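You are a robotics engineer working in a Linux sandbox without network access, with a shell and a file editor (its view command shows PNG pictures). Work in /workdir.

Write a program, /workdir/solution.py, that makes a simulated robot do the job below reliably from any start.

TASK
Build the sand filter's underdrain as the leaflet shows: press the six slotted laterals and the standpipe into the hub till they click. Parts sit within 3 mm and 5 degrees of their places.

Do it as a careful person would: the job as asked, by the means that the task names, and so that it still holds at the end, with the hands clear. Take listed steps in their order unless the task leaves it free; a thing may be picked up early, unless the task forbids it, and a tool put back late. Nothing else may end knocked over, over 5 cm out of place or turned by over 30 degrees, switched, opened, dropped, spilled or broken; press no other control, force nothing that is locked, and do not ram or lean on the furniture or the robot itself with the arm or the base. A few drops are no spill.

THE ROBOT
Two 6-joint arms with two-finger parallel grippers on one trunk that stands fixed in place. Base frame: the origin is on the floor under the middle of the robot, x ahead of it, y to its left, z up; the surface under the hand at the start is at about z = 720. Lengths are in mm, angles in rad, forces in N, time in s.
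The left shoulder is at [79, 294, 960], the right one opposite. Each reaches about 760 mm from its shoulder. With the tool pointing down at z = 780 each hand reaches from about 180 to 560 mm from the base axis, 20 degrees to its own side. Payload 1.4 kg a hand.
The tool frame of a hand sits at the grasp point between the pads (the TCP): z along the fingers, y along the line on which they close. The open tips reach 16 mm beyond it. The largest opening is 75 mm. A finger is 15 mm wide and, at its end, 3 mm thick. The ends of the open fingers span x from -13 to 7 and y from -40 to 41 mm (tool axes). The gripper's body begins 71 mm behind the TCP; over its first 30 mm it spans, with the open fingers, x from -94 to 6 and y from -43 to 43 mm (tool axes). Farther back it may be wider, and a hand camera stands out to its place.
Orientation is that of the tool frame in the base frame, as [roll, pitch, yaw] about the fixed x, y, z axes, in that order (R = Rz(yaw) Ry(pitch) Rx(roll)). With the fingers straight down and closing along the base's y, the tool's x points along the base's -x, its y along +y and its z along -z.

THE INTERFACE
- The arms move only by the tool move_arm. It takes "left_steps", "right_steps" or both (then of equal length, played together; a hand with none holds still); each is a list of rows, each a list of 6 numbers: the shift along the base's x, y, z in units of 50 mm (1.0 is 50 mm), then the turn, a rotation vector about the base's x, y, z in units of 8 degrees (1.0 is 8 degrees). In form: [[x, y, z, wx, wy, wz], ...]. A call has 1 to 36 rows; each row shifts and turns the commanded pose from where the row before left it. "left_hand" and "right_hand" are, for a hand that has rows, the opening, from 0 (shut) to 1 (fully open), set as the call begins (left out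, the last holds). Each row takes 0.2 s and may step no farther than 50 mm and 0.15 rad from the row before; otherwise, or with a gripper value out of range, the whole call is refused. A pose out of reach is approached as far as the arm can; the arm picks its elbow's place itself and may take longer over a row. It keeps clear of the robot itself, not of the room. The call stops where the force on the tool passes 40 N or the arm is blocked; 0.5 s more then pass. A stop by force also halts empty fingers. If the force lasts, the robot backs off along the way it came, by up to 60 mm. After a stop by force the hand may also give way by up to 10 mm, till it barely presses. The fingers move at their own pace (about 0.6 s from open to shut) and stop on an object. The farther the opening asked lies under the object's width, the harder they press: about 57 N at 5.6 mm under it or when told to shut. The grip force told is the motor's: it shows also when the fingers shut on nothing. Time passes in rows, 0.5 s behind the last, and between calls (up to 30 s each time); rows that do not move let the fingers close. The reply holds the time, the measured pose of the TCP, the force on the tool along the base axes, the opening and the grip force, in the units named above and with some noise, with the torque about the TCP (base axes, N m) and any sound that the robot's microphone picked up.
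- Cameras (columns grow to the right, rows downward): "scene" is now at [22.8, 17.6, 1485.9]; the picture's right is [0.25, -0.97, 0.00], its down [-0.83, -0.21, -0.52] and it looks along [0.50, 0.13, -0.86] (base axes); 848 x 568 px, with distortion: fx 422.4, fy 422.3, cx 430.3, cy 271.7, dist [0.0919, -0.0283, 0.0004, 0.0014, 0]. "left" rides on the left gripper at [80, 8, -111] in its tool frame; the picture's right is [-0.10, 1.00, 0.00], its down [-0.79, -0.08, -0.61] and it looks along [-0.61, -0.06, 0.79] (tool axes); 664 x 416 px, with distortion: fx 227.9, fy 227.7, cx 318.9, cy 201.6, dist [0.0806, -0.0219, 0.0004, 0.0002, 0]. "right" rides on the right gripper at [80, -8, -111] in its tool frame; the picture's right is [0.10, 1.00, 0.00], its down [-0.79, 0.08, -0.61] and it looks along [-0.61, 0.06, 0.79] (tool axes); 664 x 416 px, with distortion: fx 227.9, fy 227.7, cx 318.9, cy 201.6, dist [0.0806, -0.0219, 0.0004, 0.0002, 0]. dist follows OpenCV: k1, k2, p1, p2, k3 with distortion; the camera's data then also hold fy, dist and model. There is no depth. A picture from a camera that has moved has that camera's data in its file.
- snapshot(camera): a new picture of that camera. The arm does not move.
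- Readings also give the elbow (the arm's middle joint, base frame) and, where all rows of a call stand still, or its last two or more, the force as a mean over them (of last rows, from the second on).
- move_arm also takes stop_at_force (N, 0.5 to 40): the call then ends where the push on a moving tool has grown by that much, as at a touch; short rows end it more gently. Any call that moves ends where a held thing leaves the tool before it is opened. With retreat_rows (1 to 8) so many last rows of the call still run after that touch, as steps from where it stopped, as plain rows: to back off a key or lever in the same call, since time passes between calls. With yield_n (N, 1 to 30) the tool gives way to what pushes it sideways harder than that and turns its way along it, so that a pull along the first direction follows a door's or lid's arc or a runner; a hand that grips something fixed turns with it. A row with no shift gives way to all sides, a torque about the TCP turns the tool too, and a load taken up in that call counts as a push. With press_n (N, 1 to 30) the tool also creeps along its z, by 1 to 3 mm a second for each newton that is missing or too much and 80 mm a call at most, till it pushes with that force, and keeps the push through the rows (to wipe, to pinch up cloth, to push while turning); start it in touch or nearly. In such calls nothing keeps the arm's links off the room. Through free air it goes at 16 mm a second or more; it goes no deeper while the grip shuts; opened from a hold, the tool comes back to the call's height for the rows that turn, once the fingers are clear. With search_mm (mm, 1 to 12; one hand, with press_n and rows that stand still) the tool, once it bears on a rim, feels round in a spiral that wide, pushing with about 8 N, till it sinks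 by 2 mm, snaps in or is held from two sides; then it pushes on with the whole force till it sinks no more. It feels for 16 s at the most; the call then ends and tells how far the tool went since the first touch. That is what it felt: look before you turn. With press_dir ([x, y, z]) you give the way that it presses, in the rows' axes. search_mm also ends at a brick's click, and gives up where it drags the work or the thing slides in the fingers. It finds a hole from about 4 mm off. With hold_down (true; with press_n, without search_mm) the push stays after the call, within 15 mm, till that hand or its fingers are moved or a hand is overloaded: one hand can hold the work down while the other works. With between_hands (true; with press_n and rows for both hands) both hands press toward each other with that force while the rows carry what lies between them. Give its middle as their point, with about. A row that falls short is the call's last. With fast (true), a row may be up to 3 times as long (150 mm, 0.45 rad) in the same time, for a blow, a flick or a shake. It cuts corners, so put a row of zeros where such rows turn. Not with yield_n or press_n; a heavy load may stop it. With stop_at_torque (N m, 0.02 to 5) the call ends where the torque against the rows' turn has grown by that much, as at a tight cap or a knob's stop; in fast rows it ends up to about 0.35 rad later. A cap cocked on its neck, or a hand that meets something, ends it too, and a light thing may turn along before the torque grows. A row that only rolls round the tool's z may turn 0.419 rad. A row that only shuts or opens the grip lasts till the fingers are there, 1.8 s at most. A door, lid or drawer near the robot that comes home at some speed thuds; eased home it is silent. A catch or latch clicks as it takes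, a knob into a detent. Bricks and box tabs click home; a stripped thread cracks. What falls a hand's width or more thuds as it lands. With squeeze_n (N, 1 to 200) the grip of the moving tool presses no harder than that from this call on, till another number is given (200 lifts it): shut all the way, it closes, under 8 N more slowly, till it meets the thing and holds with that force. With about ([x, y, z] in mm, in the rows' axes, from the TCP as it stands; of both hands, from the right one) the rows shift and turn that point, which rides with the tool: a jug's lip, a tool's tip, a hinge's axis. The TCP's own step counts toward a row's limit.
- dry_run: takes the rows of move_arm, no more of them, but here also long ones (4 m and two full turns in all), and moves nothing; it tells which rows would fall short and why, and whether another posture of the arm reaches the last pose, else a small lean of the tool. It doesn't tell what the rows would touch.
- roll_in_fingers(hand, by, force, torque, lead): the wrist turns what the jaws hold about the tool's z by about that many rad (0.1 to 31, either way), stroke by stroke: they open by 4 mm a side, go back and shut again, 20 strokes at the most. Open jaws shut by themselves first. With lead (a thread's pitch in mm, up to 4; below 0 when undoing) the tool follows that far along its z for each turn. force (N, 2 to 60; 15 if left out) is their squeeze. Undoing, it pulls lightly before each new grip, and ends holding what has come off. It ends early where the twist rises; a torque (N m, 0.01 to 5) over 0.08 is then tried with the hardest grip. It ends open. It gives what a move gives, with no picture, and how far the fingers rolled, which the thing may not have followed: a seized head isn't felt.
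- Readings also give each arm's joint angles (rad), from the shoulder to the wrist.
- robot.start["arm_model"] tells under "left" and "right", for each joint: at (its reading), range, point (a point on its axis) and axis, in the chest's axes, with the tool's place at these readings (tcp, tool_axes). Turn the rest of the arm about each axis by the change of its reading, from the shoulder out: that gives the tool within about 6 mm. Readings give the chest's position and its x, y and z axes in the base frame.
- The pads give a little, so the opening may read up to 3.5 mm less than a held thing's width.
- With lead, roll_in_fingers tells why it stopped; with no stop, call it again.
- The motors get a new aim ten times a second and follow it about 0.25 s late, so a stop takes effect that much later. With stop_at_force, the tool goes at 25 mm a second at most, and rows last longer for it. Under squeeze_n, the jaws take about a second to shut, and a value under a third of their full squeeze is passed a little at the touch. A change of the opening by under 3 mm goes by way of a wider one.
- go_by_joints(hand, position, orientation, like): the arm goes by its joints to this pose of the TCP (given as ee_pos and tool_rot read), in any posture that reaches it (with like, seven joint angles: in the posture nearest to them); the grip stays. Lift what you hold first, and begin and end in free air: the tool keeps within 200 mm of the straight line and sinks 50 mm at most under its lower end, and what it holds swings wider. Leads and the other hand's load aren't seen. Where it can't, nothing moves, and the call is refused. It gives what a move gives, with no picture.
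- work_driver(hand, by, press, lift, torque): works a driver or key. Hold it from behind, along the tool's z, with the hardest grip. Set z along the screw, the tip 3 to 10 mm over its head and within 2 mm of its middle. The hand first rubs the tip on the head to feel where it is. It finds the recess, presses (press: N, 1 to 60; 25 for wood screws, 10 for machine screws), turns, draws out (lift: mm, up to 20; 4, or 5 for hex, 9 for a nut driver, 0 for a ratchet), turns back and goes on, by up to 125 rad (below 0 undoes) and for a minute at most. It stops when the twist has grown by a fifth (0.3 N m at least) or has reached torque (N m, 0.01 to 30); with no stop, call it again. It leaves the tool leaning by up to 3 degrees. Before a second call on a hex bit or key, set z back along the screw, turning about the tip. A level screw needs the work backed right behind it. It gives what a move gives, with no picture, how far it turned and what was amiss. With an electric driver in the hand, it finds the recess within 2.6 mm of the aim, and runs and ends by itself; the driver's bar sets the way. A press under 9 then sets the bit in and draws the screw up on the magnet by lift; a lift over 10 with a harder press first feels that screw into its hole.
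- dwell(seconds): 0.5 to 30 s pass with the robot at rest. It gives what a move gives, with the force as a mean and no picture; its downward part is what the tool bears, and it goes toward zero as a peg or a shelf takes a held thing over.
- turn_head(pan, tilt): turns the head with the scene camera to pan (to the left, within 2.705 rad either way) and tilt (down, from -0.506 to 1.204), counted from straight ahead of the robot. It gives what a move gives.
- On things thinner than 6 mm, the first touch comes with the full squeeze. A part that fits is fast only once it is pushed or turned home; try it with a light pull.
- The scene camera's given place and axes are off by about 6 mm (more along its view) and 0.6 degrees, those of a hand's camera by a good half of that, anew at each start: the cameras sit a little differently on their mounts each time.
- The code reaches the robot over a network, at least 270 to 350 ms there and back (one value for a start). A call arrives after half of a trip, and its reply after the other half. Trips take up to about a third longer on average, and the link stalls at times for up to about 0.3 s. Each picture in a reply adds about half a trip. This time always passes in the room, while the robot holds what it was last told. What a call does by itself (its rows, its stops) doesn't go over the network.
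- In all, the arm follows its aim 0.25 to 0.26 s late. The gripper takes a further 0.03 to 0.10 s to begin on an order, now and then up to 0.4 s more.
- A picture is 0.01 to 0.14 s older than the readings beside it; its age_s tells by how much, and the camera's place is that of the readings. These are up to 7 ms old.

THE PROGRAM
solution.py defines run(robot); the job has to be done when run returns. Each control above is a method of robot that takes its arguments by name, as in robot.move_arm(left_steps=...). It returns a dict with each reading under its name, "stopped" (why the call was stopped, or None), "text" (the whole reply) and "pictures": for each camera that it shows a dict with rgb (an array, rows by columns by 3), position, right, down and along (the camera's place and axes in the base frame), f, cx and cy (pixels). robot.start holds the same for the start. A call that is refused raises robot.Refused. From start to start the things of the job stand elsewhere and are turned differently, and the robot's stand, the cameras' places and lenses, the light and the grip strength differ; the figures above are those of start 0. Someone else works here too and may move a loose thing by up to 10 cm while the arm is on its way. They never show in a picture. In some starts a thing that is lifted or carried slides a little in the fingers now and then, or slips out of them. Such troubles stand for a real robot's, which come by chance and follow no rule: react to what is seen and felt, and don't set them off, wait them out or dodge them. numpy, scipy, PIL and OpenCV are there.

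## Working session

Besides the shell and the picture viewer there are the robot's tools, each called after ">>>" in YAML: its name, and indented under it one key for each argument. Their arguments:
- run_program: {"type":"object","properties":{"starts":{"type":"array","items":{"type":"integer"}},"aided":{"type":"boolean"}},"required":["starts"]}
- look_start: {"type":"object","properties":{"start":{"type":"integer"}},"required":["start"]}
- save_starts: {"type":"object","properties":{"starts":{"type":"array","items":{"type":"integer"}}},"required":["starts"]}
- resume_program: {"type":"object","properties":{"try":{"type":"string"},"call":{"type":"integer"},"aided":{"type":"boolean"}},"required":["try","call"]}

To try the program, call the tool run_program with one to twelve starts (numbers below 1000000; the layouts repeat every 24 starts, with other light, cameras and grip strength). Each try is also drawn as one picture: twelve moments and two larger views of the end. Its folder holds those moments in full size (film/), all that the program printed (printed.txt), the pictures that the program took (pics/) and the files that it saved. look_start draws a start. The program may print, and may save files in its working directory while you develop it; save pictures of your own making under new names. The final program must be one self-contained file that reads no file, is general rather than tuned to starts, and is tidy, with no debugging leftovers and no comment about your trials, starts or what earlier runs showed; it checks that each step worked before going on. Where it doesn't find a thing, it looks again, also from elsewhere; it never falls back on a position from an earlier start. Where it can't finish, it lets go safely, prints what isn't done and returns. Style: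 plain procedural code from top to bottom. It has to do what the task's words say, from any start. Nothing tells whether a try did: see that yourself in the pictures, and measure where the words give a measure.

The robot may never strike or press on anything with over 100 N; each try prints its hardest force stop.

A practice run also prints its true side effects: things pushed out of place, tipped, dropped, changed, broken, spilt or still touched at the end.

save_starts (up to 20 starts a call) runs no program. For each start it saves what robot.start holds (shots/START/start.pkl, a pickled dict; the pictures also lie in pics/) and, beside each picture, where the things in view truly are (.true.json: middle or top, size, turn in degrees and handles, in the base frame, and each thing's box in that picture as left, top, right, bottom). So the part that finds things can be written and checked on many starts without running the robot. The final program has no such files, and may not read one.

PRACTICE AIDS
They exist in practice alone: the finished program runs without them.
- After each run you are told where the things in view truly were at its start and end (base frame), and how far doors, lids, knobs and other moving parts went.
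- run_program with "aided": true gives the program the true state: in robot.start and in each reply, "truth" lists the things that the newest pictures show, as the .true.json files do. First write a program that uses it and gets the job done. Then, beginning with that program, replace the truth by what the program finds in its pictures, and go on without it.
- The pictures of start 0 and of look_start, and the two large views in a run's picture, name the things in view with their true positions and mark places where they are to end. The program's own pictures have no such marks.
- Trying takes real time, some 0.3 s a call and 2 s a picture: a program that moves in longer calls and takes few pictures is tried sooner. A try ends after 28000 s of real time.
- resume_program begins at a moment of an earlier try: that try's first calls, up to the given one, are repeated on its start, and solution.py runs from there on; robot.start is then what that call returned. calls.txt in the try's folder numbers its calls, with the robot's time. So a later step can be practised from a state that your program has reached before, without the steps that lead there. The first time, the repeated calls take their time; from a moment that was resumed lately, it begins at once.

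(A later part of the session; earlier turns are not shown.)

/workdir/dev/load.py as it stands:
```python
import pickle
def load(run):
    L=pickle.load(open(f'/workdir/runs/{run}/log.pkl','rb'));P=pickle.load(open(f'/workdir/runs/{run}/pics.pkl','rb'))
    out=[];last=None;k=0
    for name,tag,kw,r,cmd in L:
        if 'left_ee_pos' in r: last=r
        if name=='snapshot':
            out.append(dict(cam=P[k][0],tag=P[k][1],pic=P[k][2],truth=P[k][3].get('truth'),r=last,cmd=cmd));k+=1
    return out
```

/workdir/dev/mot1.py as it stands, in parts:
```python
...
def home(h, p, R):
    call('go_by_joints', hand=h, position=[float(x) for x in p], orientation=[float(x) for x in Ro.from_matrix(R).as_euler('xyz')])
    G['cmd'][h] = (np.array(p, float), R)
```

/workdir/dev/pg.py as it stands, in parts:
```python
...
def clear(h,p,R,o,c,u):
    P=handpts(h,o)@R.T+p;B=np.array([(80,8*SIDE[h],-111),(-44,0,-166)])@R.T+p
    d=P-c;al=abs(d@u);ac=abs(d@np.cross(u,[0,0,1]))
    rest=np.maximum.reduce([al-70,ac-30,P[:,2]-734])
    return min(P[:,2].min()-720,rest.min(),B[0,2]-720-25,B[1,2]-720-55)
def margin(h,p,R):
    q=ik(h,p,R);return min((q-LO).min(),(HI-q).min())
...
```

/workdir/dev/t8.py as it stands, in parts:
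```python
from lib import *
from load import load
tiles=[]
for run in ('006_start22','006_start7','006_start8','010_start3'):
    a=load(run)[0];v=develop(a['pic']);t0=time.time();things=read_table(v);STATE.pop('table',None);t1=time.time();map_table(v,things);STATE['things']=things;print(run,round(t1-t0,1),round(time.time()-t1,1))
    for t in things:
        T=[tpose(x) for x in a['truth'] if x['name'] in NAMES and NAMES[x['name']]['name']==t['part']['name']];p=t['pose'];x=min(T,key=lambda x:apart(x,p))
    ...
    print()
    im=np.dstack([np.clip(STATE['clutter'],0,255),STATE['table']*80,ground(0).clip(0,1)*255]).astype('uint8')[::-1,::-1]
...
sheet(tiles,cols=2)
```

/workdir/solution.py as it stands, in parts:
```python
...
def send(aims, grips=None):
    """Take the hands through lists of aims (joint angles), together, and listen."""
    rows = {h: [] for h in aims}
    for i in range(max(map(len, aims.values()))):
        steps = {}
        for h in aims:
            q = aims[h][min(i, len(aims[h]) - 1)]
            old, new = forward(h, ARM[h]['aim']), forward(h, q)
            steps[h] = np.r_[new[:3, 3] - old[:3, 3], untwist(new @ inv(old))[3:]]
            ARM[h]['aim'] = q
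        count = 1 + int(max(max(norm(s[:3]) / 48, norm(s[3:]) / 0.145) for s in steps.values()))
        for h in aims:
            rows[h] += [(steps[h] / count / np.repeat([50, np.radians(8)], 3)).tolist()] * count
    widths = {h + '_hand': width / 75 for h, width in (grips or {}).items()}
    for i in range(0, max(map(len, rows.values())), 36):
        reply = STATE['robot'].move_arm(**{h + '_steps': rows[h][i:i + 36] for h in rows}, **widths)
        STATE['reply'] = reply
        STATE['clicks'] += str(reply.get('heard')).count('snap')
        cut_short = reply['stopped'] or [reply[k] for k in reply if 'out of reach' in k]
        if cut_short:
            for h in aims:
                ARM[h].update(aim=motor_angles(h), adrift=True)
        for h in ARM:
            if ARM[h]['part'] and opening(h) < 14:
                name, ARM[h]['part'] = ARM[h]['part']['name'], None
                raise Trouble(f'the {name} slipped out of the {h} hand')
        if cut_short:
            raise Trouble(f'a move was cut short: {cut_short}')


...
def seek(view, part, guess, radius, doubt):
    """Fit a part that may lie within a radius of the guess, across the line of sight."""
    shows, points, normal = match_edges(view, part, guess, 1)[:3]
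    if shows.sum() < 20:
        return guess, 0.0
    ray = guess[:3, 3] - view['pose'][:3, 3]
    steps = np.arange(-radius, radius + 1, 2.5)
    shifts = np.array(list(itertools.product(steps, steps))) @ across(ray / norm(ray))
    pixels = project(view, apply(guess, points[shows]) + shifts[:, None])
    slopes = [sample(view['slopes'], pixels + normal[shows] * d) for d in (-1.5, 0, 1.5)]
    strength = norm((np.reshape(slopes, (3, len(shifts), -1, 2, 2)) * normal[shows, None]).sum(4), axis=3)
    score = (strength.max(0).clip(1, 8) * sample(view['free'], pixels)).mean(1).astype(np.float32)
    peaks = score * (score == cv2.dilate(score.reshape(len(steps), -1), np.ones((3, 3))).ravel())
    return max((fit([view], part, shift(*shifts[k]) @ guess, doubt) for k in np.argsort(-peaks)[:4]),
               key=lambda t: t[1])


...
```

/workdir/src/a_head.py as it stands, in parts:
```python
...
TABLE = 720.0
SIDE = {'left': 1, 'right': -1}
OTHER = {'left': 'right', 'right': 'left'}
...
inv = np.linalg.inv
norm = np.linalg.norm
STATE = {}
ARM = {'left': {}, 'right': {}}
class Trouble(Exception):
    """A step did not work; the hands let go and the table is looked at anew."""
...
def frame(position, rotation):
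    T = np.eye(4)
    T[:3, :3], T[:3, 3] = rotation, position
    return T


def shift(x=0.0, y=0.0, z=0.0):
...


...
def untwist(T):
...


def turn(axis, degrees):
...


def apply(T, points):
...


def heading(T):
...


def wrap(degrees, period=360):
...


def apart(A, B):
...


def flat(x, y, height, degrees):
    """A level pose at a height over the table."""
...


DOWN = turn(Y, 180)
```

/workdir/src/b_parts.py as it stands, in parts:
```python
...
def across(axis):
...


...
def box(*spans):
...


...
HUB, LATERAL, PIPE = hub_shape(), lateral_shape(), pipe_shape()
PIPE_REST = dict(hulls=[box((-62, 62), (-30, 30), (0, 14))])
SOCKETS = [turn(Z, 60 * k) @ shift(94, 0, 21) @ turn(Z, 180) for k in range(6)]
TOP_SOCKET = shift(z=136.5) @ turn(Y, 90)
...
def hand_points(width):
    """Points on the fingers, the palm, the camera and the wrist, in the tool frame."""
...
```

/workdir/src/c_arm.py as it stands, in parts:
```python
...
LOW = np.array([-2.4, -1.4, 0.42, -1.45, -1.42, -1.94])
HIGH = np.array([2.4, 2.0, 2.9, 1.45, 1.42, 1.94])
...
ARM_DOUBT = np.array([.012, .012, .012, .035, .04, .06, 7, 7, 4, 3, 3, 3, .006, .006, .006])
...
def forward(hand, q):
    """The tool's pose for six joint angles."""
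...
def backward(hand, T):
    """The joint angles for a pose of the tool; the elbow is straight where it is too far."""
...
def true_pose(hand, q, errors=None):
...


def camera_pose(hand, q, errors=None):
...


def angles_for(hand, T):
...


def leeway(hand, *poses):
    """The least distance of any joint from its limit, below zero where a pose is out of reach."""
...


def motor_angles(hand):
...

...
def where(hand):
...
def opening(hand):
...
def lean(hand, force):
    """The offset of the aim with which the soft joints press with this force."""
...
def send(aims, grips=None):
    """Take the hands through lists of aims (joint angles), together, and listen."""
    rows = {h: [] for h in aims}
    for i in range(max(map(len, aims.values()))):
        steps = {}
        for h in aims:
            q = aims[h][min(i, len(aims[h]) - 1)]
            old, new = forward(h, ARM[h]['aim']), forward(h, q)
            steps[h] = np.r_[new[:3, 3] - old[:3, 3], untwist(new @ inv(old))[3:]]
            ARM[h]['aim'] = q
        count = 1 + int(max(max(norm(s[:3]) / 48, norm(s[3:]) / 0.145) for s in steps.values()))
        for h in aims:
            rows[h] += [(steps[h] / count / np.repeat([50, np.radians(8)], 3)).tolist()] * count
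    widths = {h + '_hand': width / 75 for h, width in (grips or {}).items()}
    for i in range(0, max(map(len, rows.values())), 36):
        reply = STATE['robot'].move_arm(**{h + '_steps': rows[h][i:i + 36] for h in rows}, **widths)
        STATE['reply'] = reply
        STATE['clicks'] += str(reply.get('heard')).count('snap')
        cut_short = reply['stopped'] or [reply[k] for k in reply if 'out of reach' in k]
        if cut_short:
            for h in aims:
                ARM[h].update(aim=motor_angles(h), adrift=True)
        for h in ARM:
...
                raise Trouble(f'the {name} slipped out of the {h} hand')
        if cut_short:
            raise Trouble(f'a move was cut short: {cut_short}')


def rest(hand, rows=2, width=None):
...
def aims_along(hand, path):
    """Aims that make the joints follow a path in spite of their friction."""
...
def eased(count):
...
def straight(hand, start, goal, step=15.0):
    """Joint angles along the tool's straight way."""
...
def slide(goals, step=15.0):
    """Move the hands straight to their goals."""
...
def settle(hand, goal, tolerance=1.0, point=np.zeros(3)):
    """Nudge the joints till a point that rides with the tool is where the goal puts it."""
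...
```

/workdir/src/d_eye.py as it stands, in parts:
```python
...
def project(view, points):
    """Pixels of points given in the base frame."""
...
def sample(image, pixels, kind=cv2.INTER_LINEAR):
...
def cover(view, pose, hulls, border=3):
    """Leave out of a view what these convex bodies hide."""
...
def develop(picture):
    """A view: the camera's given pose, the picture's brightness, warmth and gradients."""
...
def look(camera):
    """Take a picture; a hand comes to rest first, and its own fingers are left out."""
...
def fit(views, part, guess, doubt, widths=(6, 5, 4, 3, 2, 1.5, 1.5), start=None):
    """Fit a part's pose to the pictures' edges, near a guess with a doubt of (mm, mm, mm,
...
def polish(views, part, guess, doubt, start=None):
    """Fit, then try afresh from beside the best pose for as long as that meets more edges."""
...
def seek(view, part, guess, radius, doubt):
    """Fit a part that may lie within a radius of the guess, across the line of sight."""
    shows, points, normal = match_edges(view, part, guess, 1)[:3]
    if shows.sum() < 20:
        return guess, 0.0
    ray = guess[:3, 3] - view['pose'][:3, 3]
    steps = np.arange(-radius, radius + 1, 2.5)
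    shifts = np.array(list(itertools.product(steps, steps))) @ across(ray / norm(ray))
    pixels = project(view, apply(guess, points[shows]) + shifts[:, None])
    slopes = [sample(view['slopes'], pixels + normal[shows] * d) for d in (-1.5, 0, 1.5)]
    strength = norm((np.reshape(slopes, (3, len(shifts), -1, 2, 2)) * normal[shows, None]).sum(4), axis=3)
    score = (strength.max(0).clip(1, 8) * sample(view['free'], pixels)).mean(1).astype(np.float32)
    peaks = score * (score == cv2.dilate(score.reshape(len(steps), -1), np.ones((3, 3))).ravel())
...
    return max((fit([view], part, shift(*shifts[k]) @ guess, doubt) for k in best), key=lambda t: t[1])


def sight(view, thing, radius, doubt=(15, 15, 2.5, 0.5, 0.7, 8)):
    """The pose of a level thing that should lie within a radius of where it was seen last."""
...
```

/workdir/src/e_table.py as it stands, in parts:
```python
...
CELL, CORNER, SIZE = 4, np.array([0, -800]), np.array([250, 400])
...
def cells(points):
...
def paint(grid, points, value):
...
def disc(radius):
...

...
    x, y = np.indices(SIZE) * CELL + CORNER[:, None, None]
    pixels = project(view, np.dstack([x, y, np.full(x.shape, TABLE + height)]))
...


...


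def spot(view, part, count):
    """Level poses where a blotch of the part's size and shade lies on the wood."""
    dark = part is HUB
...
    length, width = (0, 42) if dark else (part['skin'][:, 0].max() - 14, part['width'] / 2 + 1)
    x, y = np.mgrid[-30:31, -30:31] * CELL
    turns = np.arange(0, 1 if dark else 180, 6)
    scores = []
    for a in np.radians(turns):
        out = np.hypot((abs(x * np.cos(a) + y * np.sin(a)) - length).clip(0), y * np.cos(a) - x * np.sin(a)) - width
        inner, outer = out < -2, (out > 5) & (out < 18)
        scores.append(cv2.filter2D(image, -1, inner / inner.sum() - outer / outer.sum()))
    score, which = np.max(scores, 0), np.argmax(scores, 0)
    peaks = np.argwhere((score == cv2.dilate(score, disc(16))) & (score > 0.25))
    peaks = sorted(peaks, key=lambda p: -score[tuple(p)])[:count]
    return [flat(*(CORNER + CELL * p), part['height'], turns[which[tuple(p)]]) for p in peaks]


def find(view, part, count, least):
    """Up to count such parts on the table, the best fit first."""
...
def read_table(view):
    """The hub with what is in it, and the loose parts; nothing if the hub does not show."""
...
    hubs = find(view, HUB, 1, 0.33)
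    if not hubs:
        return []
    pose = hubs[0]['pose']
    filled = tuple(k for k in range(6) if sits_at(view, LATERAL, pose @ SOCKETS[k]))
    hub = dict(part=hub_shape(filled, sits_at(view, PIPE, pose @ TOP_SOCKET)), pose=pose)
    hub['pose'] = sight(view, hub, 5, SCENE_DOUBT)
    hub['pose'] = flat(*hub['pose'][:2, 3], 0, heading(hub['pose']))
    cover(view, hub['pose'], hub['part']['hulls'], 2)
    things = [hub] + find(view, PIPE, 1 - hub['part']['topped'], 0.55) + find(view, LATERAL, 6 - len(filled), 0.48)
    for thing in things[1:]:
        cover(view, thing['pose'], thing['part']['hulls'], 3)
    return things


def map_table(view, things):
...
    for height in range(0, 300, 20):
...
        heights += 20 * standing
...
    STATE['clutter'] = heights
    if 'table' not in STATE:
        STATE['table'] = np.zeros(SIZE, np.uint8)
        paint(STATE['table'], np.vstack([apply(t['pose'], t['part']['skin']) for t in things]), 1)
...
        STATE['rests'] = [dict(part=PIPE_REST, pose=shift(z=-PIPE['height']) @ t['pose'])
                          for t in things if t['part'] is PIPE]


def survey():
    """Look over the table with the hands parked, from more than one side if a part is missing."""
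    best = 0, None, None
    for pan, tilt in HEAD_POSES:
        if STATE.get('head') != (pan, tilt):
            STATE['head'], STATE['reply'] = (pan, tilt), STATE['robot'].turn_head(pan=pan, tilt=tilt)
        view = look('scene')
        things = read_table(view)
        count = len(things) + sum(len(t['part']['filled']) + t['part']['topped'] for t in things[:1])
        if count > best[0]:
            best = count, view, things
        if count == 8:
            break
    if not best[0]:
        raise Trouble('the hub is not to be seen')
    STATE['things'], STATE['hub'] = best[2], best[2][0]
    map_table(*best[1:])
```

View /tmp/a.png

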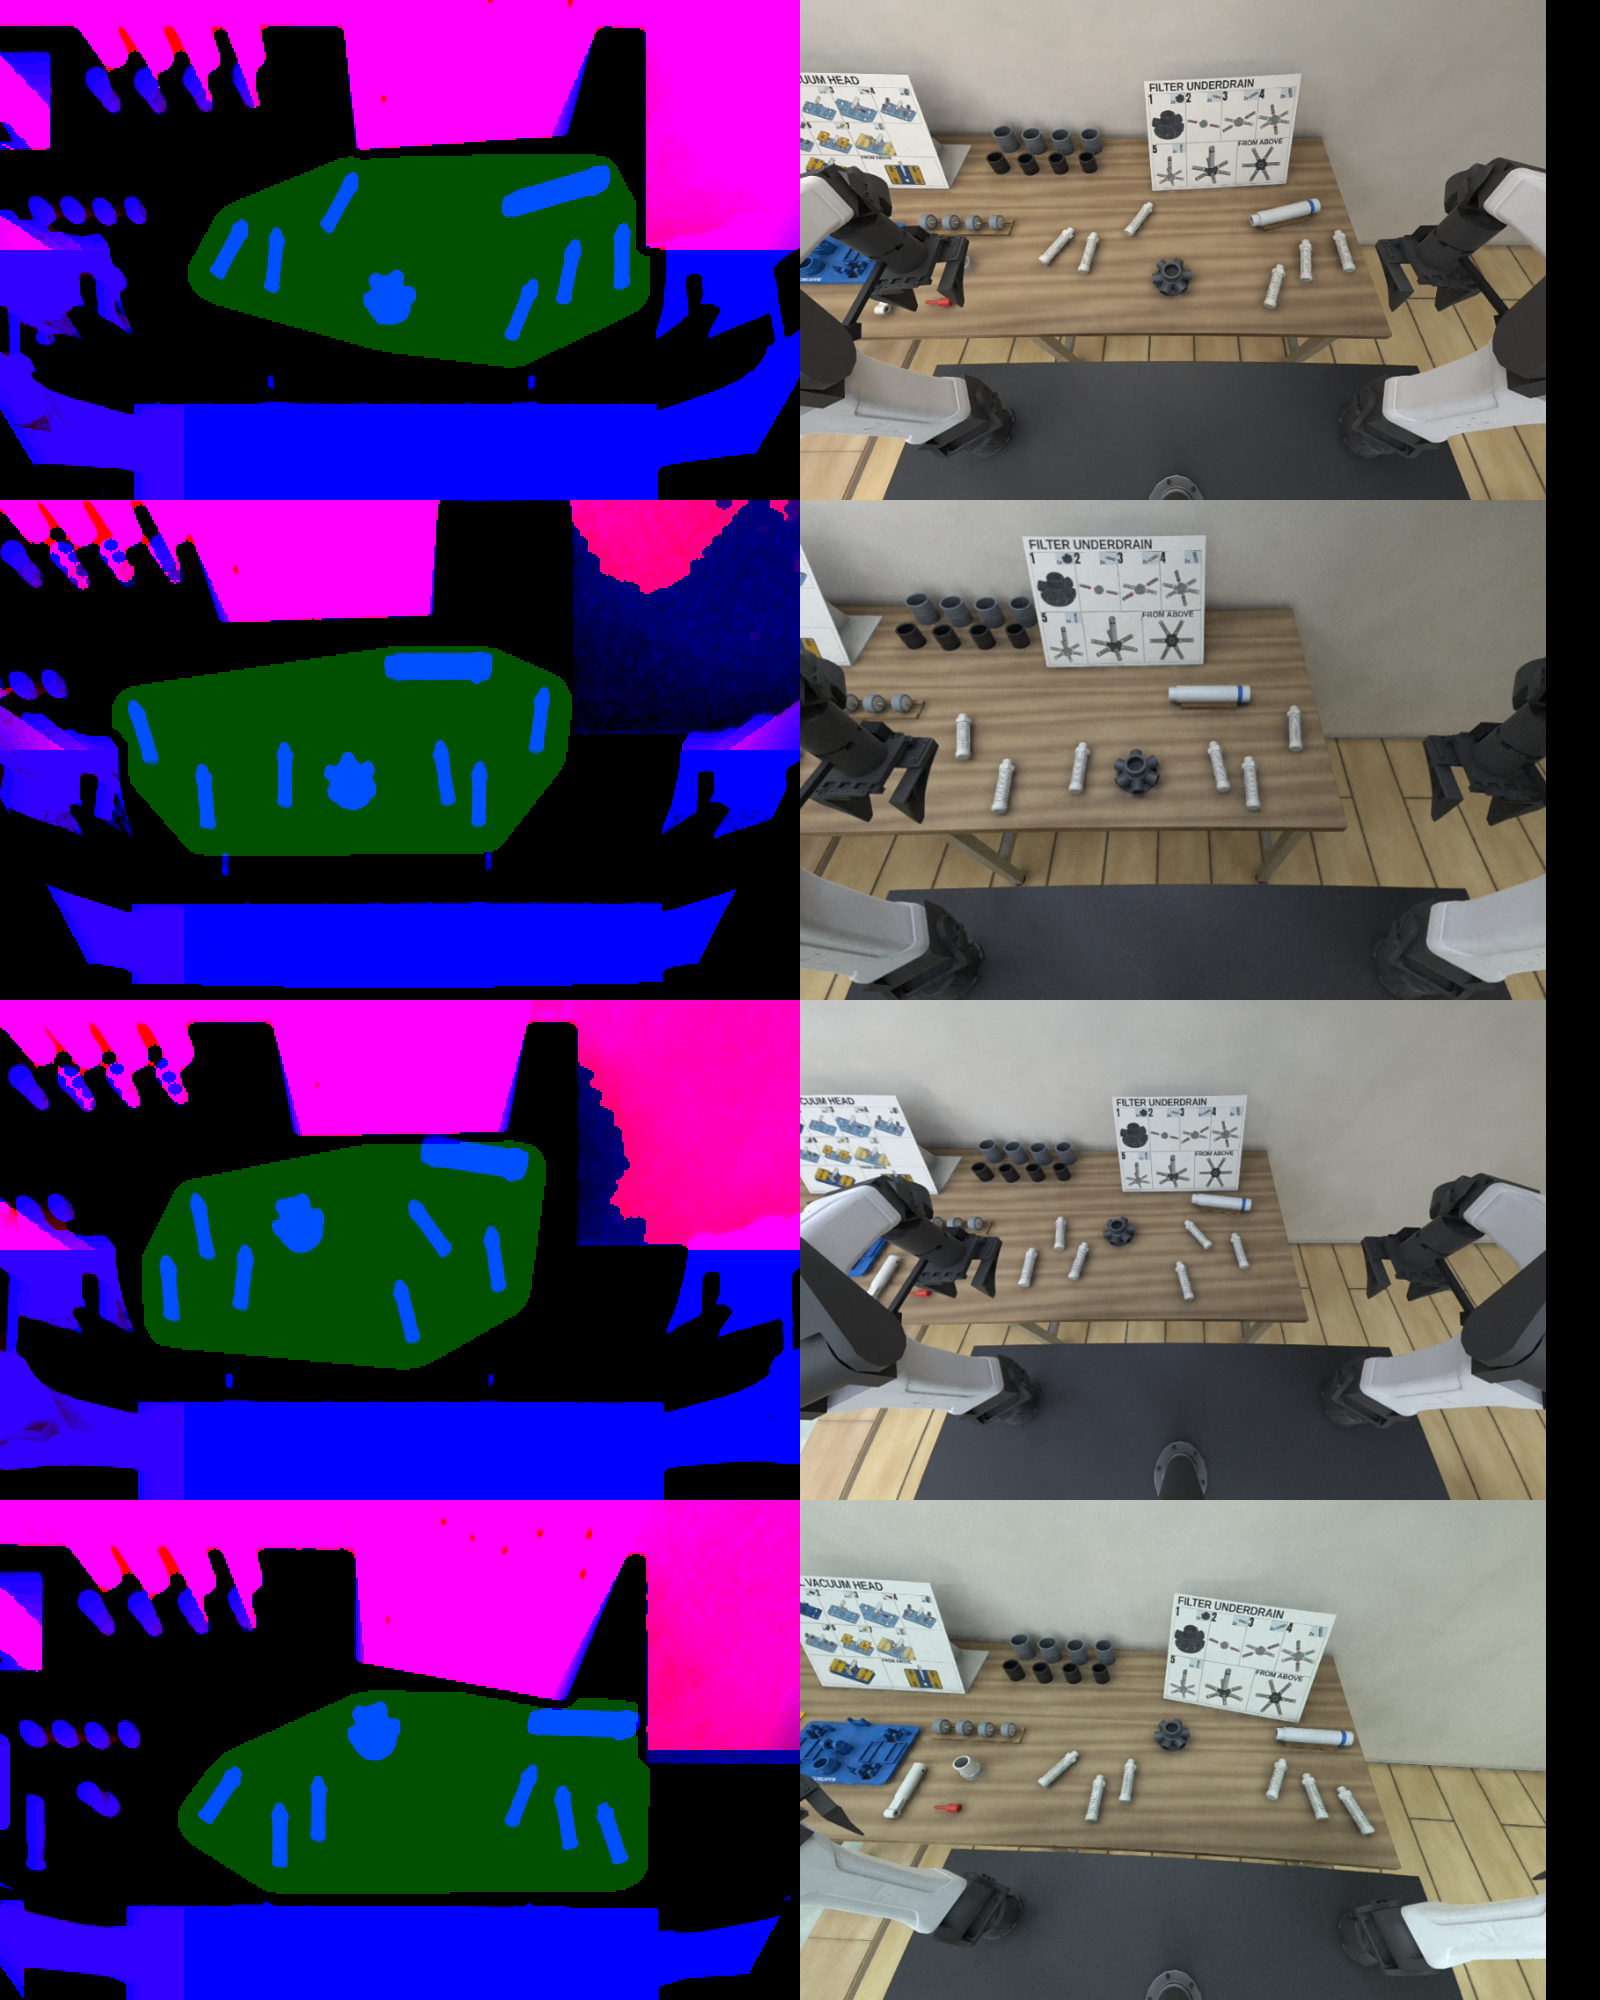

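```bash
cd /workdir; python - <<'E'
s=open('/workdir/src/e_table.py').read()
i=s.index('def top_view');j=s.index('def spot')
s=s[:i]+'''def top_view(view, image, height):
    """An image laid on a level plane, cell by cell."""
    x, y = np.indices(SIZE) * CELL + CORNER[:, None, None]
    pixels = project(view, np.dstack([x, y, np.full(x.shape, TABLE + height)]))
    return sample(np.float32(image * view['free']), pixels)


def mark_wood(view):
    """Note how far each pixel is something other than wood, and how light it is against wood."""
    middle = project(view, box(range(350, 600, 10), range(-250, 400, 10), [TABLE]))[None]
    wood = np.percentile(sample(view['warmth'], middle), 60)
    view['other'] = np.clip((wood - 0.04 - view['warmth']) / 0.05, 0, 1)
    view['shade'] = view['light'] / np.median(sample(view['light'], middle))


'''+s[j:]
s=s.replace('''    other, light = top_view(view, 24 if dark else part['height'])
    image = (other * np.clip((1.25 - light if dark else light - 0.5) / 0.3, 0, 1)).astype(np.float32)
''','''    alike = np.clip((1.25 - view['shade'] if dark else view['shade'] - 0.5) / 0.3, 0, 1)
    image = top_view(view, view['other'] * alike, 24 if dark else part['height'])
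''')
s=s.replace("    hubs = find(view, HUB, 1, 0.33)","    mark_wood(view)\n    hubs = find(view, HUB, 1, 0.33)")
i=s.index('def map_table');j=s.index('def survey')
s=s[:i]+'''def map_table(view, things):
    """Map how high the other things stand. The leaflet is told from the wall by its print."""
    paper = cv2.morphologyEx(view['shade'], cv2.MORPH_CLOSE, np.ones((31, 31)))
    ink = np.uint8((view['shade'] < 0.55 * paper) & (view['other'] * view['free'] > 0.9))
    solid = view['other'] * cv2.dilate(cv2.erode(ink, np.ones((2, 2))), np.ones((41, 41)))
    standing, heights = 1, np.zeros(SIZE, np.float32)
    for height in range(0, 300, 20):
        layer = cv2.morphologyEx(np.uint8(top_view(view, solid, height) > 0.5), cv2.MORPH_OPEN, disc(8))
        standing = standing & cv2.morphologyEx(layer, cv2.MORPH_CLOSE, disc(12))
        heights += 20 * standing
    # Near the robot, what is not wood is the floor beyond the table's edge, or something low.
    i, j = cells(np.array([500, 430]))
    heights[:i] = np.minimum(heights[:i], 50)
    heights[:i, :j] = 0
    STATE['clutter'] = heights
    if 'table' not in STATE:
        STATE['table'] = np.zeros(SIZE, np.uint8)
        paint(STATE['table'], np.vstack([apply(t['pose'], t['part']['skin']) for t in things]), 1)
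        STATE['table'] = cv2.erode(STATE['table'], disc(20))
        STATE['rests'] = [dict(part=PIPE_REST, pose=shift(z=-PIPE['height']) @ t['pose'])
                          for t in things if t['part'] is PIPE]


'''+s[j:]
open('/workdir/src/e_table.py','w').write(s)
s=open('/workdir/src/d_eye.py').read()
s=s.replace("for k in np.argsort(-peaks)[:4]),\n               key=lambda t: t[1])","for k in best), key=lambda t: t[1])").replace("    return max((fit([view], part, shift(*shifts[k])","    best = np.argsort(-peaks)[:2 + radius // 15]\n    return max((fit([view], part, shift(*shifts[k])")
open('/workdir/src/d_eye.py','w').write(s)
s=open('/workdir/src/c_arm.py').read()
s=s.replace('''            if ARM[h]['part'] and opening(h) < 14:
                name, ARM[h]['part'] = ARM[h]['part']['name'], None
                raise Trouble(f'the {name} slipped out of the {h} hand')''','''            if ARM[h]['held'] and opening(h) < 14:
                name, ARM[h]['held'] = ARM[h]['held']['part']['name'], None
                raise Trouble(f'the {name} slipped out of the {h} hand')''')
open('/workdir/src/c_arm.py','w').write(s)
E
cat > src/f_move.py <<'E'
# ---------------------------------------------------------------- moving among the things

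PARK = {h: shift(130, 570 * s, 950) @ turn(Z, 60 * s) @ DOWN for h, s in SIDE.items()}


def ground(margin, without=(), more=()):
    """A map of how high things reach over the table, each grown by a margin."""
    things = [t for t in STATE['things'] + STATE['rests'] if not any(t is w for w in without)]
    hulls = [apply(t['pose'], hull) for t in things for hull in t['part']['hulls']] + list(more)
    heights = np.zeros(SIZE, np.float32)
    for hull in sorted(hulls, key=lambda points: points[:, 2].max()):
        paint(heights, hull, hull[:, 2].max() - TABLE)
    return cv2.dilate(np.maximum(heights, STATE['clutter']), disc(margin))


def headroom(heights, points, *poses):
    """How far points stay above the map at these poses."""
    p = np.vstack([apply(T, points) for T in poses])
    return (p[:, 2] - TABLE - heights[tuple(cells(p).T)]).min()


def on_table(point):
    return STATE['table'][tuple(cells(point))] > 0


def laden(part, grip):
    """Points on a hand and on the part that it holds."""
    return np.vstack([hand_points(part['width']), apply(inv(grip), part['skin'])])


def body(hand):
    held = ARM[hand]['held']
    return laden(held['part'], ARM[hand]['grip']) if held else hand_points(opening(hand))


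def route(hand, start, goal, heights, points):
    """The lowest clear way between two poses: where it begins above the start, its joint
    angles, and where it ends above the goal. It may bend toward the shoulder."""
    for rise, bend in sorted(itertools.product(range(0, 260, 10), (0, 150, 300)), key=sum):
        level = min(start[2, 3], goal[2, 3]) + rise
        a, b = (shift(z=max(level - T[2, 3], 0)) @ T for T in (start, goal))
        if headroom(heights, points, a, b) < 12:
            continue
        qa, qb = (np.clip(angles_for(hand, T), LOW, HIGH) for T in (a, b))
        middle = (qa + qb) / 2
        pulled = shift(-bend * np.cos(middle[0]), -bend * np.sin(middle[0])) @ forward(hand, middle)
        middle = np.clip(backward(hand, pulled), LOW, HIGH)
        count = 2 + int(max((apart(a, b) + bend) / 22, abs(qb - qa).max() / 0.07))
        path = [(1 - s) ** 2 * qa + 2 * s * (1 - s) * middle + s * s * qb for s in eased(count)]
        if headroom(heights, points, *(true_pose(hand, q) for q in path)) >= 12:
            return a, path, b
    return None


def travel(hand, goal, width=None):
    """Take a hand up, across and down to a pose, clear of the things and the other hand."""
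    start, other = where(hand), OTHER[hand]
    heights = ground(16, [ARM[h]['held'] for h in ARM], [apply(where(other), body(other))])
    way = route(hand, start, goal, heights, body(hand) if width is None else hand_points(width))
    if not way:
        raise Trouble(f'the {hand} hand has no clear way')
    up = straight(hand, start, way[0], 10) if apart(start, way[0]) > 1 else []
    down = straight(hand, way[2], goal, 10) if apart(way[2], goal) > 1 else []
    aims = aims_along(hand, up + way[1] + down)
    send({hand: aims + aims[-1:]}, None if width is None else {hand: width})


def park(hand):
    """Take a hand out of the head's view; after a stop, its aim is set anew there."""
    if apart(where(hand), PARK[hand]) > 40:
        travel(hand, PARK[hand])
    if ARM[hand]['adrift']:
        q, reply = angles_for(hand, PARK[hand]), STATE['reply']
        T = forward(hand, q)
        STATE['reply'] = STATE['robot'].go_by_joints(
            hand=hand, position=T[:3, 3].tolist(), like=list(reply[hand + '_joint angles']),
            orientation=Rotation.from_matrix(T[:3, :3]).as_euler('xyz').tolist())
        ARM[hand].update(aim=q, adrift=False)


def viewpoints(hand, target, places, pitches, rolls, heights):
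    """Clear poses in reach from which a target lies at one of these places in the tool frame."""
    bearing = np.degrees(np.arctan2(target[1] - 300 * SIDE[hand], target[0] - 60))
    poses = [shift(*target) @ turn(Z, bearing + swing) @ turn(X, roll) @ turn(Y, -pitch) @ DOWN @ inv(shift(*place))
             for swing, pitch, roll, place in itertools.product(range(-60, 61, 15), pitches, rolls, places)]
    return [T for T in poses if leeway(hand, T) > 0.12 and headroom(heights, hand_points(75), T) > 30]


def unlike(hand, poses, seen):
    """The pose whose joint angles differ most from all that were seen from."""
    return max(poses, key=lambda T: min(norm(angles_for(hand, T) - q) for q in seen))


def misfit(unknowns, hand, sightings, hub):
    """How badly arm errors and a turn of the hub explain the sightings, in standard deviations."""
    errors, middle = unknowns[:15] * ARM_DOUBT, hub @ turn(Z, unknowns[15]) @ shift(z=30)
    terms = [unknowns[:15], unknowns[15:] / 1.5]
    for q, seen in sightings:
        camera = camera_pose(hand, q, errors)
        pose = camera @ seen @ shift(z=30)
        ray = (pose - camera)[:3, 3] / apart(pose, camera)
        terms += [np.array([*across(ray), ray]) @ (pose - middle)[:3, 3] / (0.5, 0.4, 0.8),
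                  np.degrees(untwist(inv(middle) @ pose)[3:]) / 0.4]
    return np.concatenate(terms)


def calibrate(hand):
    """Look at the hub from several sides, and fit the arm's errors so that the sightings agree."""
    hub, sightings, tried = STATE['hub'], [], []
    poses = viewpoints(hand, hub['pose'][:3, 3] + 30 * Z, [(25, y, 105) for y in (-35, 0, 35)],
                       (0, 20, 40), (-20, 0, 20), ground(30))
    while poses and len(sightings) < 6 and len(tried) < len(sightings) + 3:
        pose = unlike(hand, poses, tried) if tried else min(poses, key=lambda T: norm(angles_for(hand, T)[3:]))
        tried.append(angles_for(hand, pose))
        travel(hand, pose, 75)
        view = look(hand)
        try:
            seen = sight(view, hub, 25 if sightings else 50, (15, 15, 12, 5, 5, 8))
        except Trouble:
            continue
        sightings.append((view['angles'], inv(view['pose']) @ seen))
        fitted = least_squares(misfit, np.zeros(16), args=(hand, sightings, hub['pose']), loss='soft_l1')
        ARM[hand]['errors'] = fitted.x[:15] * ARM_DOUBT
    if len(sightings) < 6 or abs(fitted.fun).mean() > 1.2:
        ARM[hand]['errors'] = np.zeros(15)
        raise Trouble(f'the sightings of the hub from the {hand} hand do not agree')
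    ARM[hand]['calibrated'] = True


def pick(hand, thing, spin, grip):
    """Grip a part that is rolled by spin, after a look from afar and one from near by."""
    part = thing['part']
    for back, radius in ((85, 25), (40, 10)):
        travel(hand, thing['pose'] @ turn(X, spin) @ grip @ shift(z=-back), min(part['width'] + 26, 75))
        thing['pose'] = sight(look(hand), thing, radius)
    goal = thing['pose'] @ turn(X, spin) @ grip
    slide({hand: goal}, 6)
    settle(hand, goal, 1.5)
    rest(hand, 5, 0)
    if abs(opening(hand) - part['width']) > 4:
        raise Trouble(f"the {hand} hand has not got the {part['name']}")
    ARM[hand].update(held=thing, grip=grip, home=goal)


def release(hand):
    """Open a hand and draw it back along its fingers."""
    held, ARM[hand]['held'] = ARM[hand]['held'], None
    if held:
        held['pose'] = where(hand) @ inv(ARM[hand]['grip'])
    rest(hand, 4, min(max(opening(hand), 24) + 22, 75))
    slide({hand: where(hand) @ shift(z=-45)}, 8)


def put_down(hand, goal):
    """Set what a hand holds on the table, with the tool at this pose."""
    travel(hand, shift(z=12) @ goal)
    slide({hand: shift(z=-1) @ goal}, 3)
    release(hand)


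E
cat > src/g_plan.py <<'E'
# ---------------------------------------------------------------- planning

WORK = np.array([400, 30])
LATERAL_GRIPS = [shift(-12, 0, 8) @ turn(Y, -pitch) @ DOWN for pitch in (25, 30, 20, 35, 15, 40)]
PIPE_GRIPS = [shift(-83) @ turn(Y, -pitch) @ turn(Z, flip) @ DOWN @ shift(z=-6)
              for flip, pitches in ((180, (15, 25, 0, 35)), (0, (30, 45))) for pitch in pitches]


def carrying_grips(part):
    if part['name'] == 'hub':
        return [shift(z=56) @ turn(Z, a) @ turn(Y, -pitch) @ DOWN
                for pitch in (15, 0, 30, 45) for a in range(0, 360, 15)]
    places = (0, -25) if part is LATERAL else (0, -45, 45, -83, 68)
    return [shift(x, 0, 7) @ turn(Y, -pitch) @ turn(Z, flip) @ DOWN
            for pitch in (15, 0, 30, 40) for x in places for flip in (0, 180)]


def holds(hand, thing, grips):
    """The ways to grip a thing where it is: each a spin about its axis and a grip."""
    part, heights, found = thing['part'], ground(8, [thing]), []
    points = hand_points(part['width'] + 26)
    for spin in sorted(range(-45, 46, 5), key=abs) if part is PIPE else [0]:
        for grip in grips:
            poses = [thing['pose'] @ turn(X, spin) @ grip @ shift(z=-back) for back in (0, 40, 85)]
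            if leeway(hand, *poses) > 0.04 and headroom(heights, points, *poses) > -1:
                found.append((spin, grip))
    return found


def plan_carry(thing, goals):
    """A hand, a spin, a grip and the first of the goals to which it can carry a thing."""
    part, heights = thing['part'], ground(16, [thing])
    ways = [(h, *way) for h in ARM for way in holds(h, thing, carrying_grips(part))]
    for goal in goals:
        rated = [(min(leeway(h, thing['pose'] @ turn(X, spin) @ grip, goal @ grip), 0.3), h, spin, grip)
                 for h, spin, grip in ways]
        for room, hand, spin, grip in sorted(rated, key=lambda r: -r[0])[:3]:
            if room > 0.04 and headroom(heights, hand_points(part['width'] + 26), goal @ grip) > 0 and route(
                    hand, thing['pose'] @ turn(X, spin) @ grip, goal @ grip, heights, laden(part, grip)):
                return hand, spin, grip, goal
    return None


def pair_grips(pose, k, choice, heights, margin):
    """With the hub at this pose: for each hand a socket of pair k, a lateral and a grip.
    A choice gives each hand a loose lateral with its grips, or None to back a seated one."""
    plan = {}
    sockets = sorted((k, k + 3), key=lambda s: -(pose @ SOCKETS[s])[1, 3])
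    for hand, socket, (thing, grips) in zip(ARM, sockets, choice):
        seats = [pose @ SOCKETS[socket] @ shift(-back) for back in (0, 45)]
        if (thing is None) != (socket in STATE['hub']['part']['filled']):
            return None
        grips = (g for g in grips if headroom(heights, laden(LATERAL, g), *(s @ g for s in seats)) > 2
                 and leeway(hand, *(s @ g for s in seats)) > margin)
        plan[hand] = socket, thing, next(grips, None)
        if plan[hand][2] is None:
            return None
    return plan


def choices():
    """Which laterals the hands may take next, each from its own side, those near by first."""
    loose = sorted((t for t in STATE['things'] if t['part'] is LATERAL), key=lambda t: t['pose'][1, 3])
    share, backing = (len(loose) + 1) // 2, (None, LATERAL_GRIPS)
    left, right = ([(t, [grip for _, grip in holds(h, t, LATERAL_GRIPS)]) for t in loose[::-SIDE[h]][:share]]
                   for h in ARM)
    pairs = [(a, b) for a in left + [backing] for b in right + [backing] if a[0] is not b[0] and a[1] and b[1]]
    return sorted(pairs, key=lambda pair: sum(norm(t['pose'][:2, 3] - WORK) for t, _ in pair if t))


def open_pairs():
    """The pairs of sockets to fill next; one that is half filled comes first."""
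    filled = STATE['hub']['part']['filled']
    return [k for k in range(3) if (k in filled) != (k + 3 in filled)] or [k for k in range(3) if k not in filled]


def plan_pair():
    """A way to fit the next pair with the hub where it is."""
    hub = STATE['hub']
    for choice, k in itertools.product(choices(), open_pairs()):
        plan = pair_grips(hub['pose'], k, choice, ground(10, [hub, choice[0][0], choice[1][0]]), 0.06)
        if plan and on_table(hub['pose'][:3, 3]):
            return plan
    return None


def hub_places():
    """Clear places for the hub at which the next pair can be fitted, the handiest first."""
    hub, places = STATE['hub'], []
    for x, y, skew, k in itertools.product(range(320, 521, 20), range(-60, 181, 20), range(-24, 25, 8), open_pairs()):
        swing = wrap(90 + skew - 60 * k - heading(hub['pose']), 180)
        cost = norm((x, y) - WORK) + 0.3 * norm((x, y) - hub['pose'][:2, 3]) + 2 * abs(skew) + 0.5 * abs(swing)
        places.append((cost, k, flat(x, y, 0, heading(hub['pose']) + swing)))
    heights = ground(28, [hub])
    places = [(k, pose) for _, k, pose in sorted(places, key=lambda p: p[0])
              if on_table(pose[:3, 3] - 10 * X) and headroom(heights, hub['part']['skin'], pose) > -1]
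    for choice in choices():
        heights = ground(20, [hub, choice[0][0], choice[1][0]])
        yield from (pose for k, pose in places if pair_grips(pose, k, choice, heights, 0.14))


def free_places(thing, middle, headings):
    """Clear places on the table for a lateral or the standpipe, from a middle outward."""
    part, heights = thing['part'], ground(32, [thing])
    spots = sorted(box(range(300, 601, 30), range(-450, 451, 30)), key=lambda p: norm(p - middle))
    poses = (flat(*p, min(part['height'], 20), a) for p in spots if on_table(p) for a in headings)
    return (T for T in poses if headroom(heights, part['skin'], T) > -3 and apart(T, thing['pose']) > 40)


def pipe_grip(thing):
    """A hand, a spin, a grip and a turn about the hub with which the standpipe can be fitted."""
    hub, best = STATE['hub']['pose'], (0.1, None)
    for hand in ('right', 'left'):
        ways = holds(hand, thing, PIPE_GRIPS)
        for grip in PIPE_GRIPS:
            spins = [spin for spin, g in ways if g is grip]
            for swing in range(0, 360 if spins else 0, 10):
                seat = hub @ turn(Z, swing) @ TOP_SOCKET @ grip
                room = min(leeway(hand, seat, shift(z=45) @ seat), 0.4) * (1 - abs(spins[0]) / 90)
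                best = max(best, (room, (hand, spins[0], grip, swing)), key=lambda b: b[0])
    return best[1]


E
cat > src/h_task.py <<'E'
# ---------------------------------------------------------------- the job

def ready(*hands):
    """Calibrate the hands that are not yet."""
    for hand in hands:
        if not ARM[hand]['calibrated']:
            park(OTHER[hand])
            calibrate(hand)


def carry(thing, goals):
    """Move a thing to the first of the goals that a hand can take it to."""
    plan = plan_carry(thing, goals)
    if plan:
        hand, spin, grip, goal = plan
        ready(hand)
        pick(hand, thing, spin, grip)
        put_down(hand, goal @ grip)
    return bool(plan)


def clear_a_lateral():
    """Lay a lateral that cannot be gripped, or else the one most in the way, at its own side."""
    loose = sorted((t for t in STATE['things'] if t['part'] is LATERAL), key=lambda t: t['pose'][1, 3])
    jobs = [(t, 'right' if i < len(loose) / 2 else 'left') for i, t in enumerate(loose)]
    jobs.sort(key=lambda job: (bool(holds(job[1], job[0], LATERAL_GRIPS)), norm(job[0]['pose'][:2, 3] - WORK)))
    for thing, hand in jobs:
        places = free_places(thing, (420, 330 * SIDE[hand]), -SIDE[hand] * np.array([0, 30, 60, 85, -30]))
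        if carry(thing, (T for T in places if leeway(hand, T @ LATERAL_GRIPS[0]) > 0.15)):
            return
    raise Trouble('there is no way to fit the next laterals')


def sight_hub(hand, socket):
    """The hub's pose as a hand sees it past the lateral that it holds."""
    hub, grip = STATE['hub'], ARM[hand]['grip']
    heights = ground(16, [ARM[h]['held'] for h in ARM])
    poses = [hub['pose'] @ SOCKETS[socket] @ shift(ahead, -aside * SIDE[hand], up) @ grip
             for ahead in (-10, -50) for aside in (85, -85, 60, -60) for up in (60, 85)]
    poses = [T for T in poses if leeway(hand, T) > 0.03 and headroom(heights, body(hand), T) > 15]
    if not poses:
        raise Trouble(f'the {hand} hand cannot look at the hub')
    travel(hand, poses[0])
    view = look(hand)
    cover(view, view['tool'] @ inv(grip), LATERAL['hulls'], 6)
    return sight(view, hub, 20)


def sight_grip(hand):
    """See how the lateral sits in the fingers now."""
    view = look(hand)
    pose, quality = polish([view], LATERAL, view['tool'] @ inv(ARM[hand]['grip']), (10, 1.5, 4, 0.1, 5, 1.5))
    if quality < 0.45:
        raise Trouble(f'the lateral is not as it should be in the {hand} hand')
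    ARM[hand]['grip'] = inv(pose) @ view['tool']


def line_up(hand, seat):
    """Bring the held lateral's spigot before its socket."""
    travel(hand, seat @ shift(-42) @ ARM[hand]['grip'])
    sight_grip(hand)
    goal = seat @ shift(-23) @ ARM[hand]['grip']
    if leeway(hand, goal) < -0.02 or headroom(ground(0, STATE['things']), body(hand), goal) < 1:
        raise Trouble(f'the lateral has turned too far in the {hand} hand')
    slide({hand: goal}, 4)
    settle(hand, goal, 1.0, apply(inv(ARM[hand]['grip']), 60 * X))


def press(seats, forces):
    """Push the held parts to their seats, and then harder step by step till all have clicked."""
    STATE['clicks'] = 0
    slide({h: seat @ shift(2) @ ARM[h]['grip'] for h, seat in seats.items()}, 2.5)
    aims = {h: ARM[h]['aim'] for h in seats}
    for force in forces:
        if STATE['clicks'] < len(seats):
            send({h: [aims[h] + lean(h, force * seats[h][:3, 0])] * 3 for h in seats})
    send({h: [aims[h]] * 2 for h in seats})


def draw_back(seats, way):
    """Pull the hands back from their seats; gives how far they came, together."""
    before = {h: where(h) for h in seats}
    slide({h: shift(*-way * seats[h][:3, 0]) @ before[h] for h in seats}, 4)
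    return sum((before[h] - where(h))[:3, 3] @ seats[h][:3, 0] for h in seats)


def fit_pair(plan):
    """Press two laterals into opposite sockets, each backing the other, and try them by a pull."""
    ready(*ARM)
    hub, free = STATE['hub'], [h for h in ARM if plan[h][1]]
    for hand in sorted(ARM, key=lambda h: h not in free):
        socket, thing, grip = plan[hand]
        park(OTHER[hand]) if not ARM[OTHER[hand]]['held'] else None
        pick(hand, thing or dict(part=LATERAL, pose=hub['pose'] @ SOCKETS[socket]), 0, grip)
        if thing:
            travel(hand, hub['pose'] @ SOCKETS[socket] @ shift(-110, 0, 60) @ grip)
        else:
            ARM[hand]['home'] = None
    seats = {h: sight_hub(h, plan[h][0]) @ SOCKETS[plan[h][0]] if h in free else ARM[h]['held']['pose'] for h in ARM}
    for hand in free:
        line_up(hand, seats[hand])
    for hand in ARM:
        ARM[hand]['home'] = None
    press(seats, (3, 6, 9, 11))
    seated = {h: where(h) for h in ARM}
    fast = STATE['clicks'] > 0 and draw_back(seats, 14) < 10
    if fast:
        slide(seated, 4)
    else:
        draw_back(seats, 30)
    for hand in ARM:
        release(hand)
    if not fast:
        raise Trouble('the pair of laterals did not click home')


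def sight_pipe(hand, count):
    """The poses of the hub and of the standpipe that the other hand holds over it."""
    other, hub = OTHER[hand], STATE['hub']
    heights = ground(35, [ARM[other]['held']], [apply(where(other), body(other))])
    poses = viewpoints(hand, hub['pose'][:3, 3] + 65 * Z, [(-20, y, 105) for y in (-110, 110)],
                       (20, 35, 50), (0,), heights)
    if not poses:
        raise Trouble('the standpipe cannot be looked at')
    views, pipe = [], where(other) @ inv(ARM[other]['grip'])
    for _ in range(count):
        seen = [view['angles'] for view in views]
        travel(hand, unlike(hand, poses, seen) if seen else max(poses, key=lambda T: leeway(hand, T)), 0)
        views.append(look(hand))
        cover(views[-1], where(other), [hand_points(PIPE['width'])], 8)
    rough = seek(views[-1], PIPE, pipe, 25, (10, 10, 10, 0.1, 6, 6))[0]
    pipe, quality = polish(views, PIPE, rough, (10, 10, 10, 0.1, 6, 6))
    if quality < 0.4:
        raise Trouble('the standpipe is not as it should be in the fingers')
    for view in views:
        cover(view, pipe, PIPE['hulls'], 2)
    return polish(views, hub['part'], sight(views[-1], hub, 20), (10, 10, 4, 1, 1, 5))[0], pipe


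def fit_pipe(thing, hand, spin, grip, swing):
    """Stand the pipe over the hub, line it up as the other hand sees it, and press it home."""
    ready(*ARM)
    park(OTHER[hand])
    pick(hand, thing, spin, grip)
    seat = STATE['hub']['pose'] @ turn(Z, swing) @ TOP_SOCKET
    travel(hand, shift(z=50) @ seat @ grip)
    for _ in range(3):
        hub, pipe = sight_pipe(OTHER[hand], 2)
        ARM[hand]['grip'] = inv(pipe) @ where(hand)
        seat = hub @ turn(Z, swing) @ TOP_SOCKET
        miss = apply(inv(seat) @ pipe, np.array([99 * X, -99 * X]))[:, 1:]
        goal = shift(z=27) @ seat @ ARM[hand]['grip']
        slide({hand: goal}, 4)
        settle(hand, goal, 1.0, apply(inv(ARM[hand]['grip']), 99 * X))
        if norm(miss[0]) < 4 and norm(miss[1]) < 10:
            break
    press({hand: seat}, (3, 6, 10, 15))
    if not STATE['clicks']:
        draw_back({hand: seat}, 45)
        raise Trouble('the standpipe did not click home')
    release(hand)


def next_step():
    """Do what the leaflet asks next, or make room for it."""
    hub, pipes = STATE['hub'], [t for t in STATE['things'] if t['part'] is PIPE]
    if open_pairs():
        plan = plan_pair()
        if plan:
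            fit_pair(plan)
        elif not carry(hub, hub_places()):
            clear_a_lateral()
    elif not pipes:
        raise Trouble('the standpipe is not to be seen')
    elif plan := pipe_grip(pipes[0]):
        fit_pipe(pipes[0], *plan)
    else:
        places = free_places(pipes[0], (420, -300), (90, 45, 135, 0, 180))
        if not carry(pipes[0], (T for T in places if pipe_grip(dict(part=PIPE, pose=T)))):
            raise Trouble('there is no way to fit the standpipe')


def let_go():
    """Put back what the hands hold, open them and park them."""
    for hand in ARM:
        if ARM[hand]['held'] and ARM[hand]['home'] is not None:
            put_down(hand, ARM[hand]['home'])
        elif ARM[hand]['held'] or abs(opening(hand) - 70) > 24 and apart(where(hand), PARK[hand]) > 40:
            release(hand)
    for hand in ARM:
        park(hand)


def run(robot):
    STATE.clear()
    STATE.update(robot=robot, reply=robot.start, clicks=0, things=[], rests=[], clutter=np.zeros(SIZE, np.float32))
    for hand in ARM:
        ARM[hand].update(errors=np.zeros(15), way=np.zeros(6), aim=motor_angles(hand), held=None,
                         calibrated=False, adrift=False)
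    troubles = 0
    for _ in range(30):
        try:
            let_go()
            survey()
            part = STATE['hub']['part']
            if (len(part['filled']) == 6 and part['topped']) or troubles > 9:
                break
            next_step()
        except (Trouble, robot.Refused) as trouble:
            print('Trouble:', trouble)
            troubles += 1
    part = STATE['hub']['part'] if 'hub' in STATE else HUB
    print(f"{len(part['filled'])} of the 6 laterals are in the hub, and the standpipe is{'' if part['topped'] else ' not'}.")
E
cd dev; python - <<'E'
s=open('t8.py').read()
s=s.replace("top_view(develop(a['pic']),0)[0]*255","ground(0).clip(0,1)*255").replace("map_table(v,things);","map_table(v,things);STATE['things']=things;")
s=s.replace("tiles+=[cv2.resize(im,(800,500),interpolation=0),cv2.resize(a['pic']['rgb'],(746,500))[:,:800]];tiles[-1]=np.pad(tiles[-1],((0,0),(0,54),(0,0)))","tiles+=[cv2.resize(im,(560,350),interpolation=0)]")
open('t8.py','w').write(s)
E
python t8.py | cut -c1-200
```

```text
006_start22 3.7 0.1
   hub [1.1 5.1 0. ] 0.2;   standpipe [ 2.2  5.4 -3. ] -0.2;   lateral [-0.4  4.2  0. ] 0.3;   lateral [0.2 7.4 0. ] -0.2;   lateral [0.4 6.3 0. ] 0.5;   lateral [-0.1  7.3  0. ] 0.5;   lateral [3.3 6
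006_start7 3.6 0.1
   hub [-1.6  4.3  0. ] 0.4;   standpipe [-1.5  5.1 -3. ] 0.0;   lateral [2. 4. 0.] 1.4;   lateral [-1.2  6.   0. ] -0.5;   lateral [-1.1  5.2  0. ] -0.3;   lateral [0.6 4.3 0. ] 0.1;   lateral [2.3 3
006_start8 3.7 0.1
   hub [ 5.4 -2.6  0. ] -0.3;   standpipe [ 4.6 -3.5 -3. ] 1.4;   lateral [ 4.3 -3.3  0. ] 0.2;   lateral [ 4.2 -2.7  0. ] -0.0;   lateral [ 5.4 -2.9  0. ] -0.1;   lateral [ 6.4 -1.7  0. ] 0.0;   late
010_start3 4.0 0.1
   hub [-4.4  8.8  0. ] -0.0;   standpipe [-2.4  5.1 -3. ] -1.6;   lateral [-6.  8.  0.] -0.3;   lateral [-6.2  9.2  0. ] 1.3;   lateral [-3.7  6.2  0. ] 1.0;   lateral [-2.5 11.7  0. ] -1.4;   latera
```

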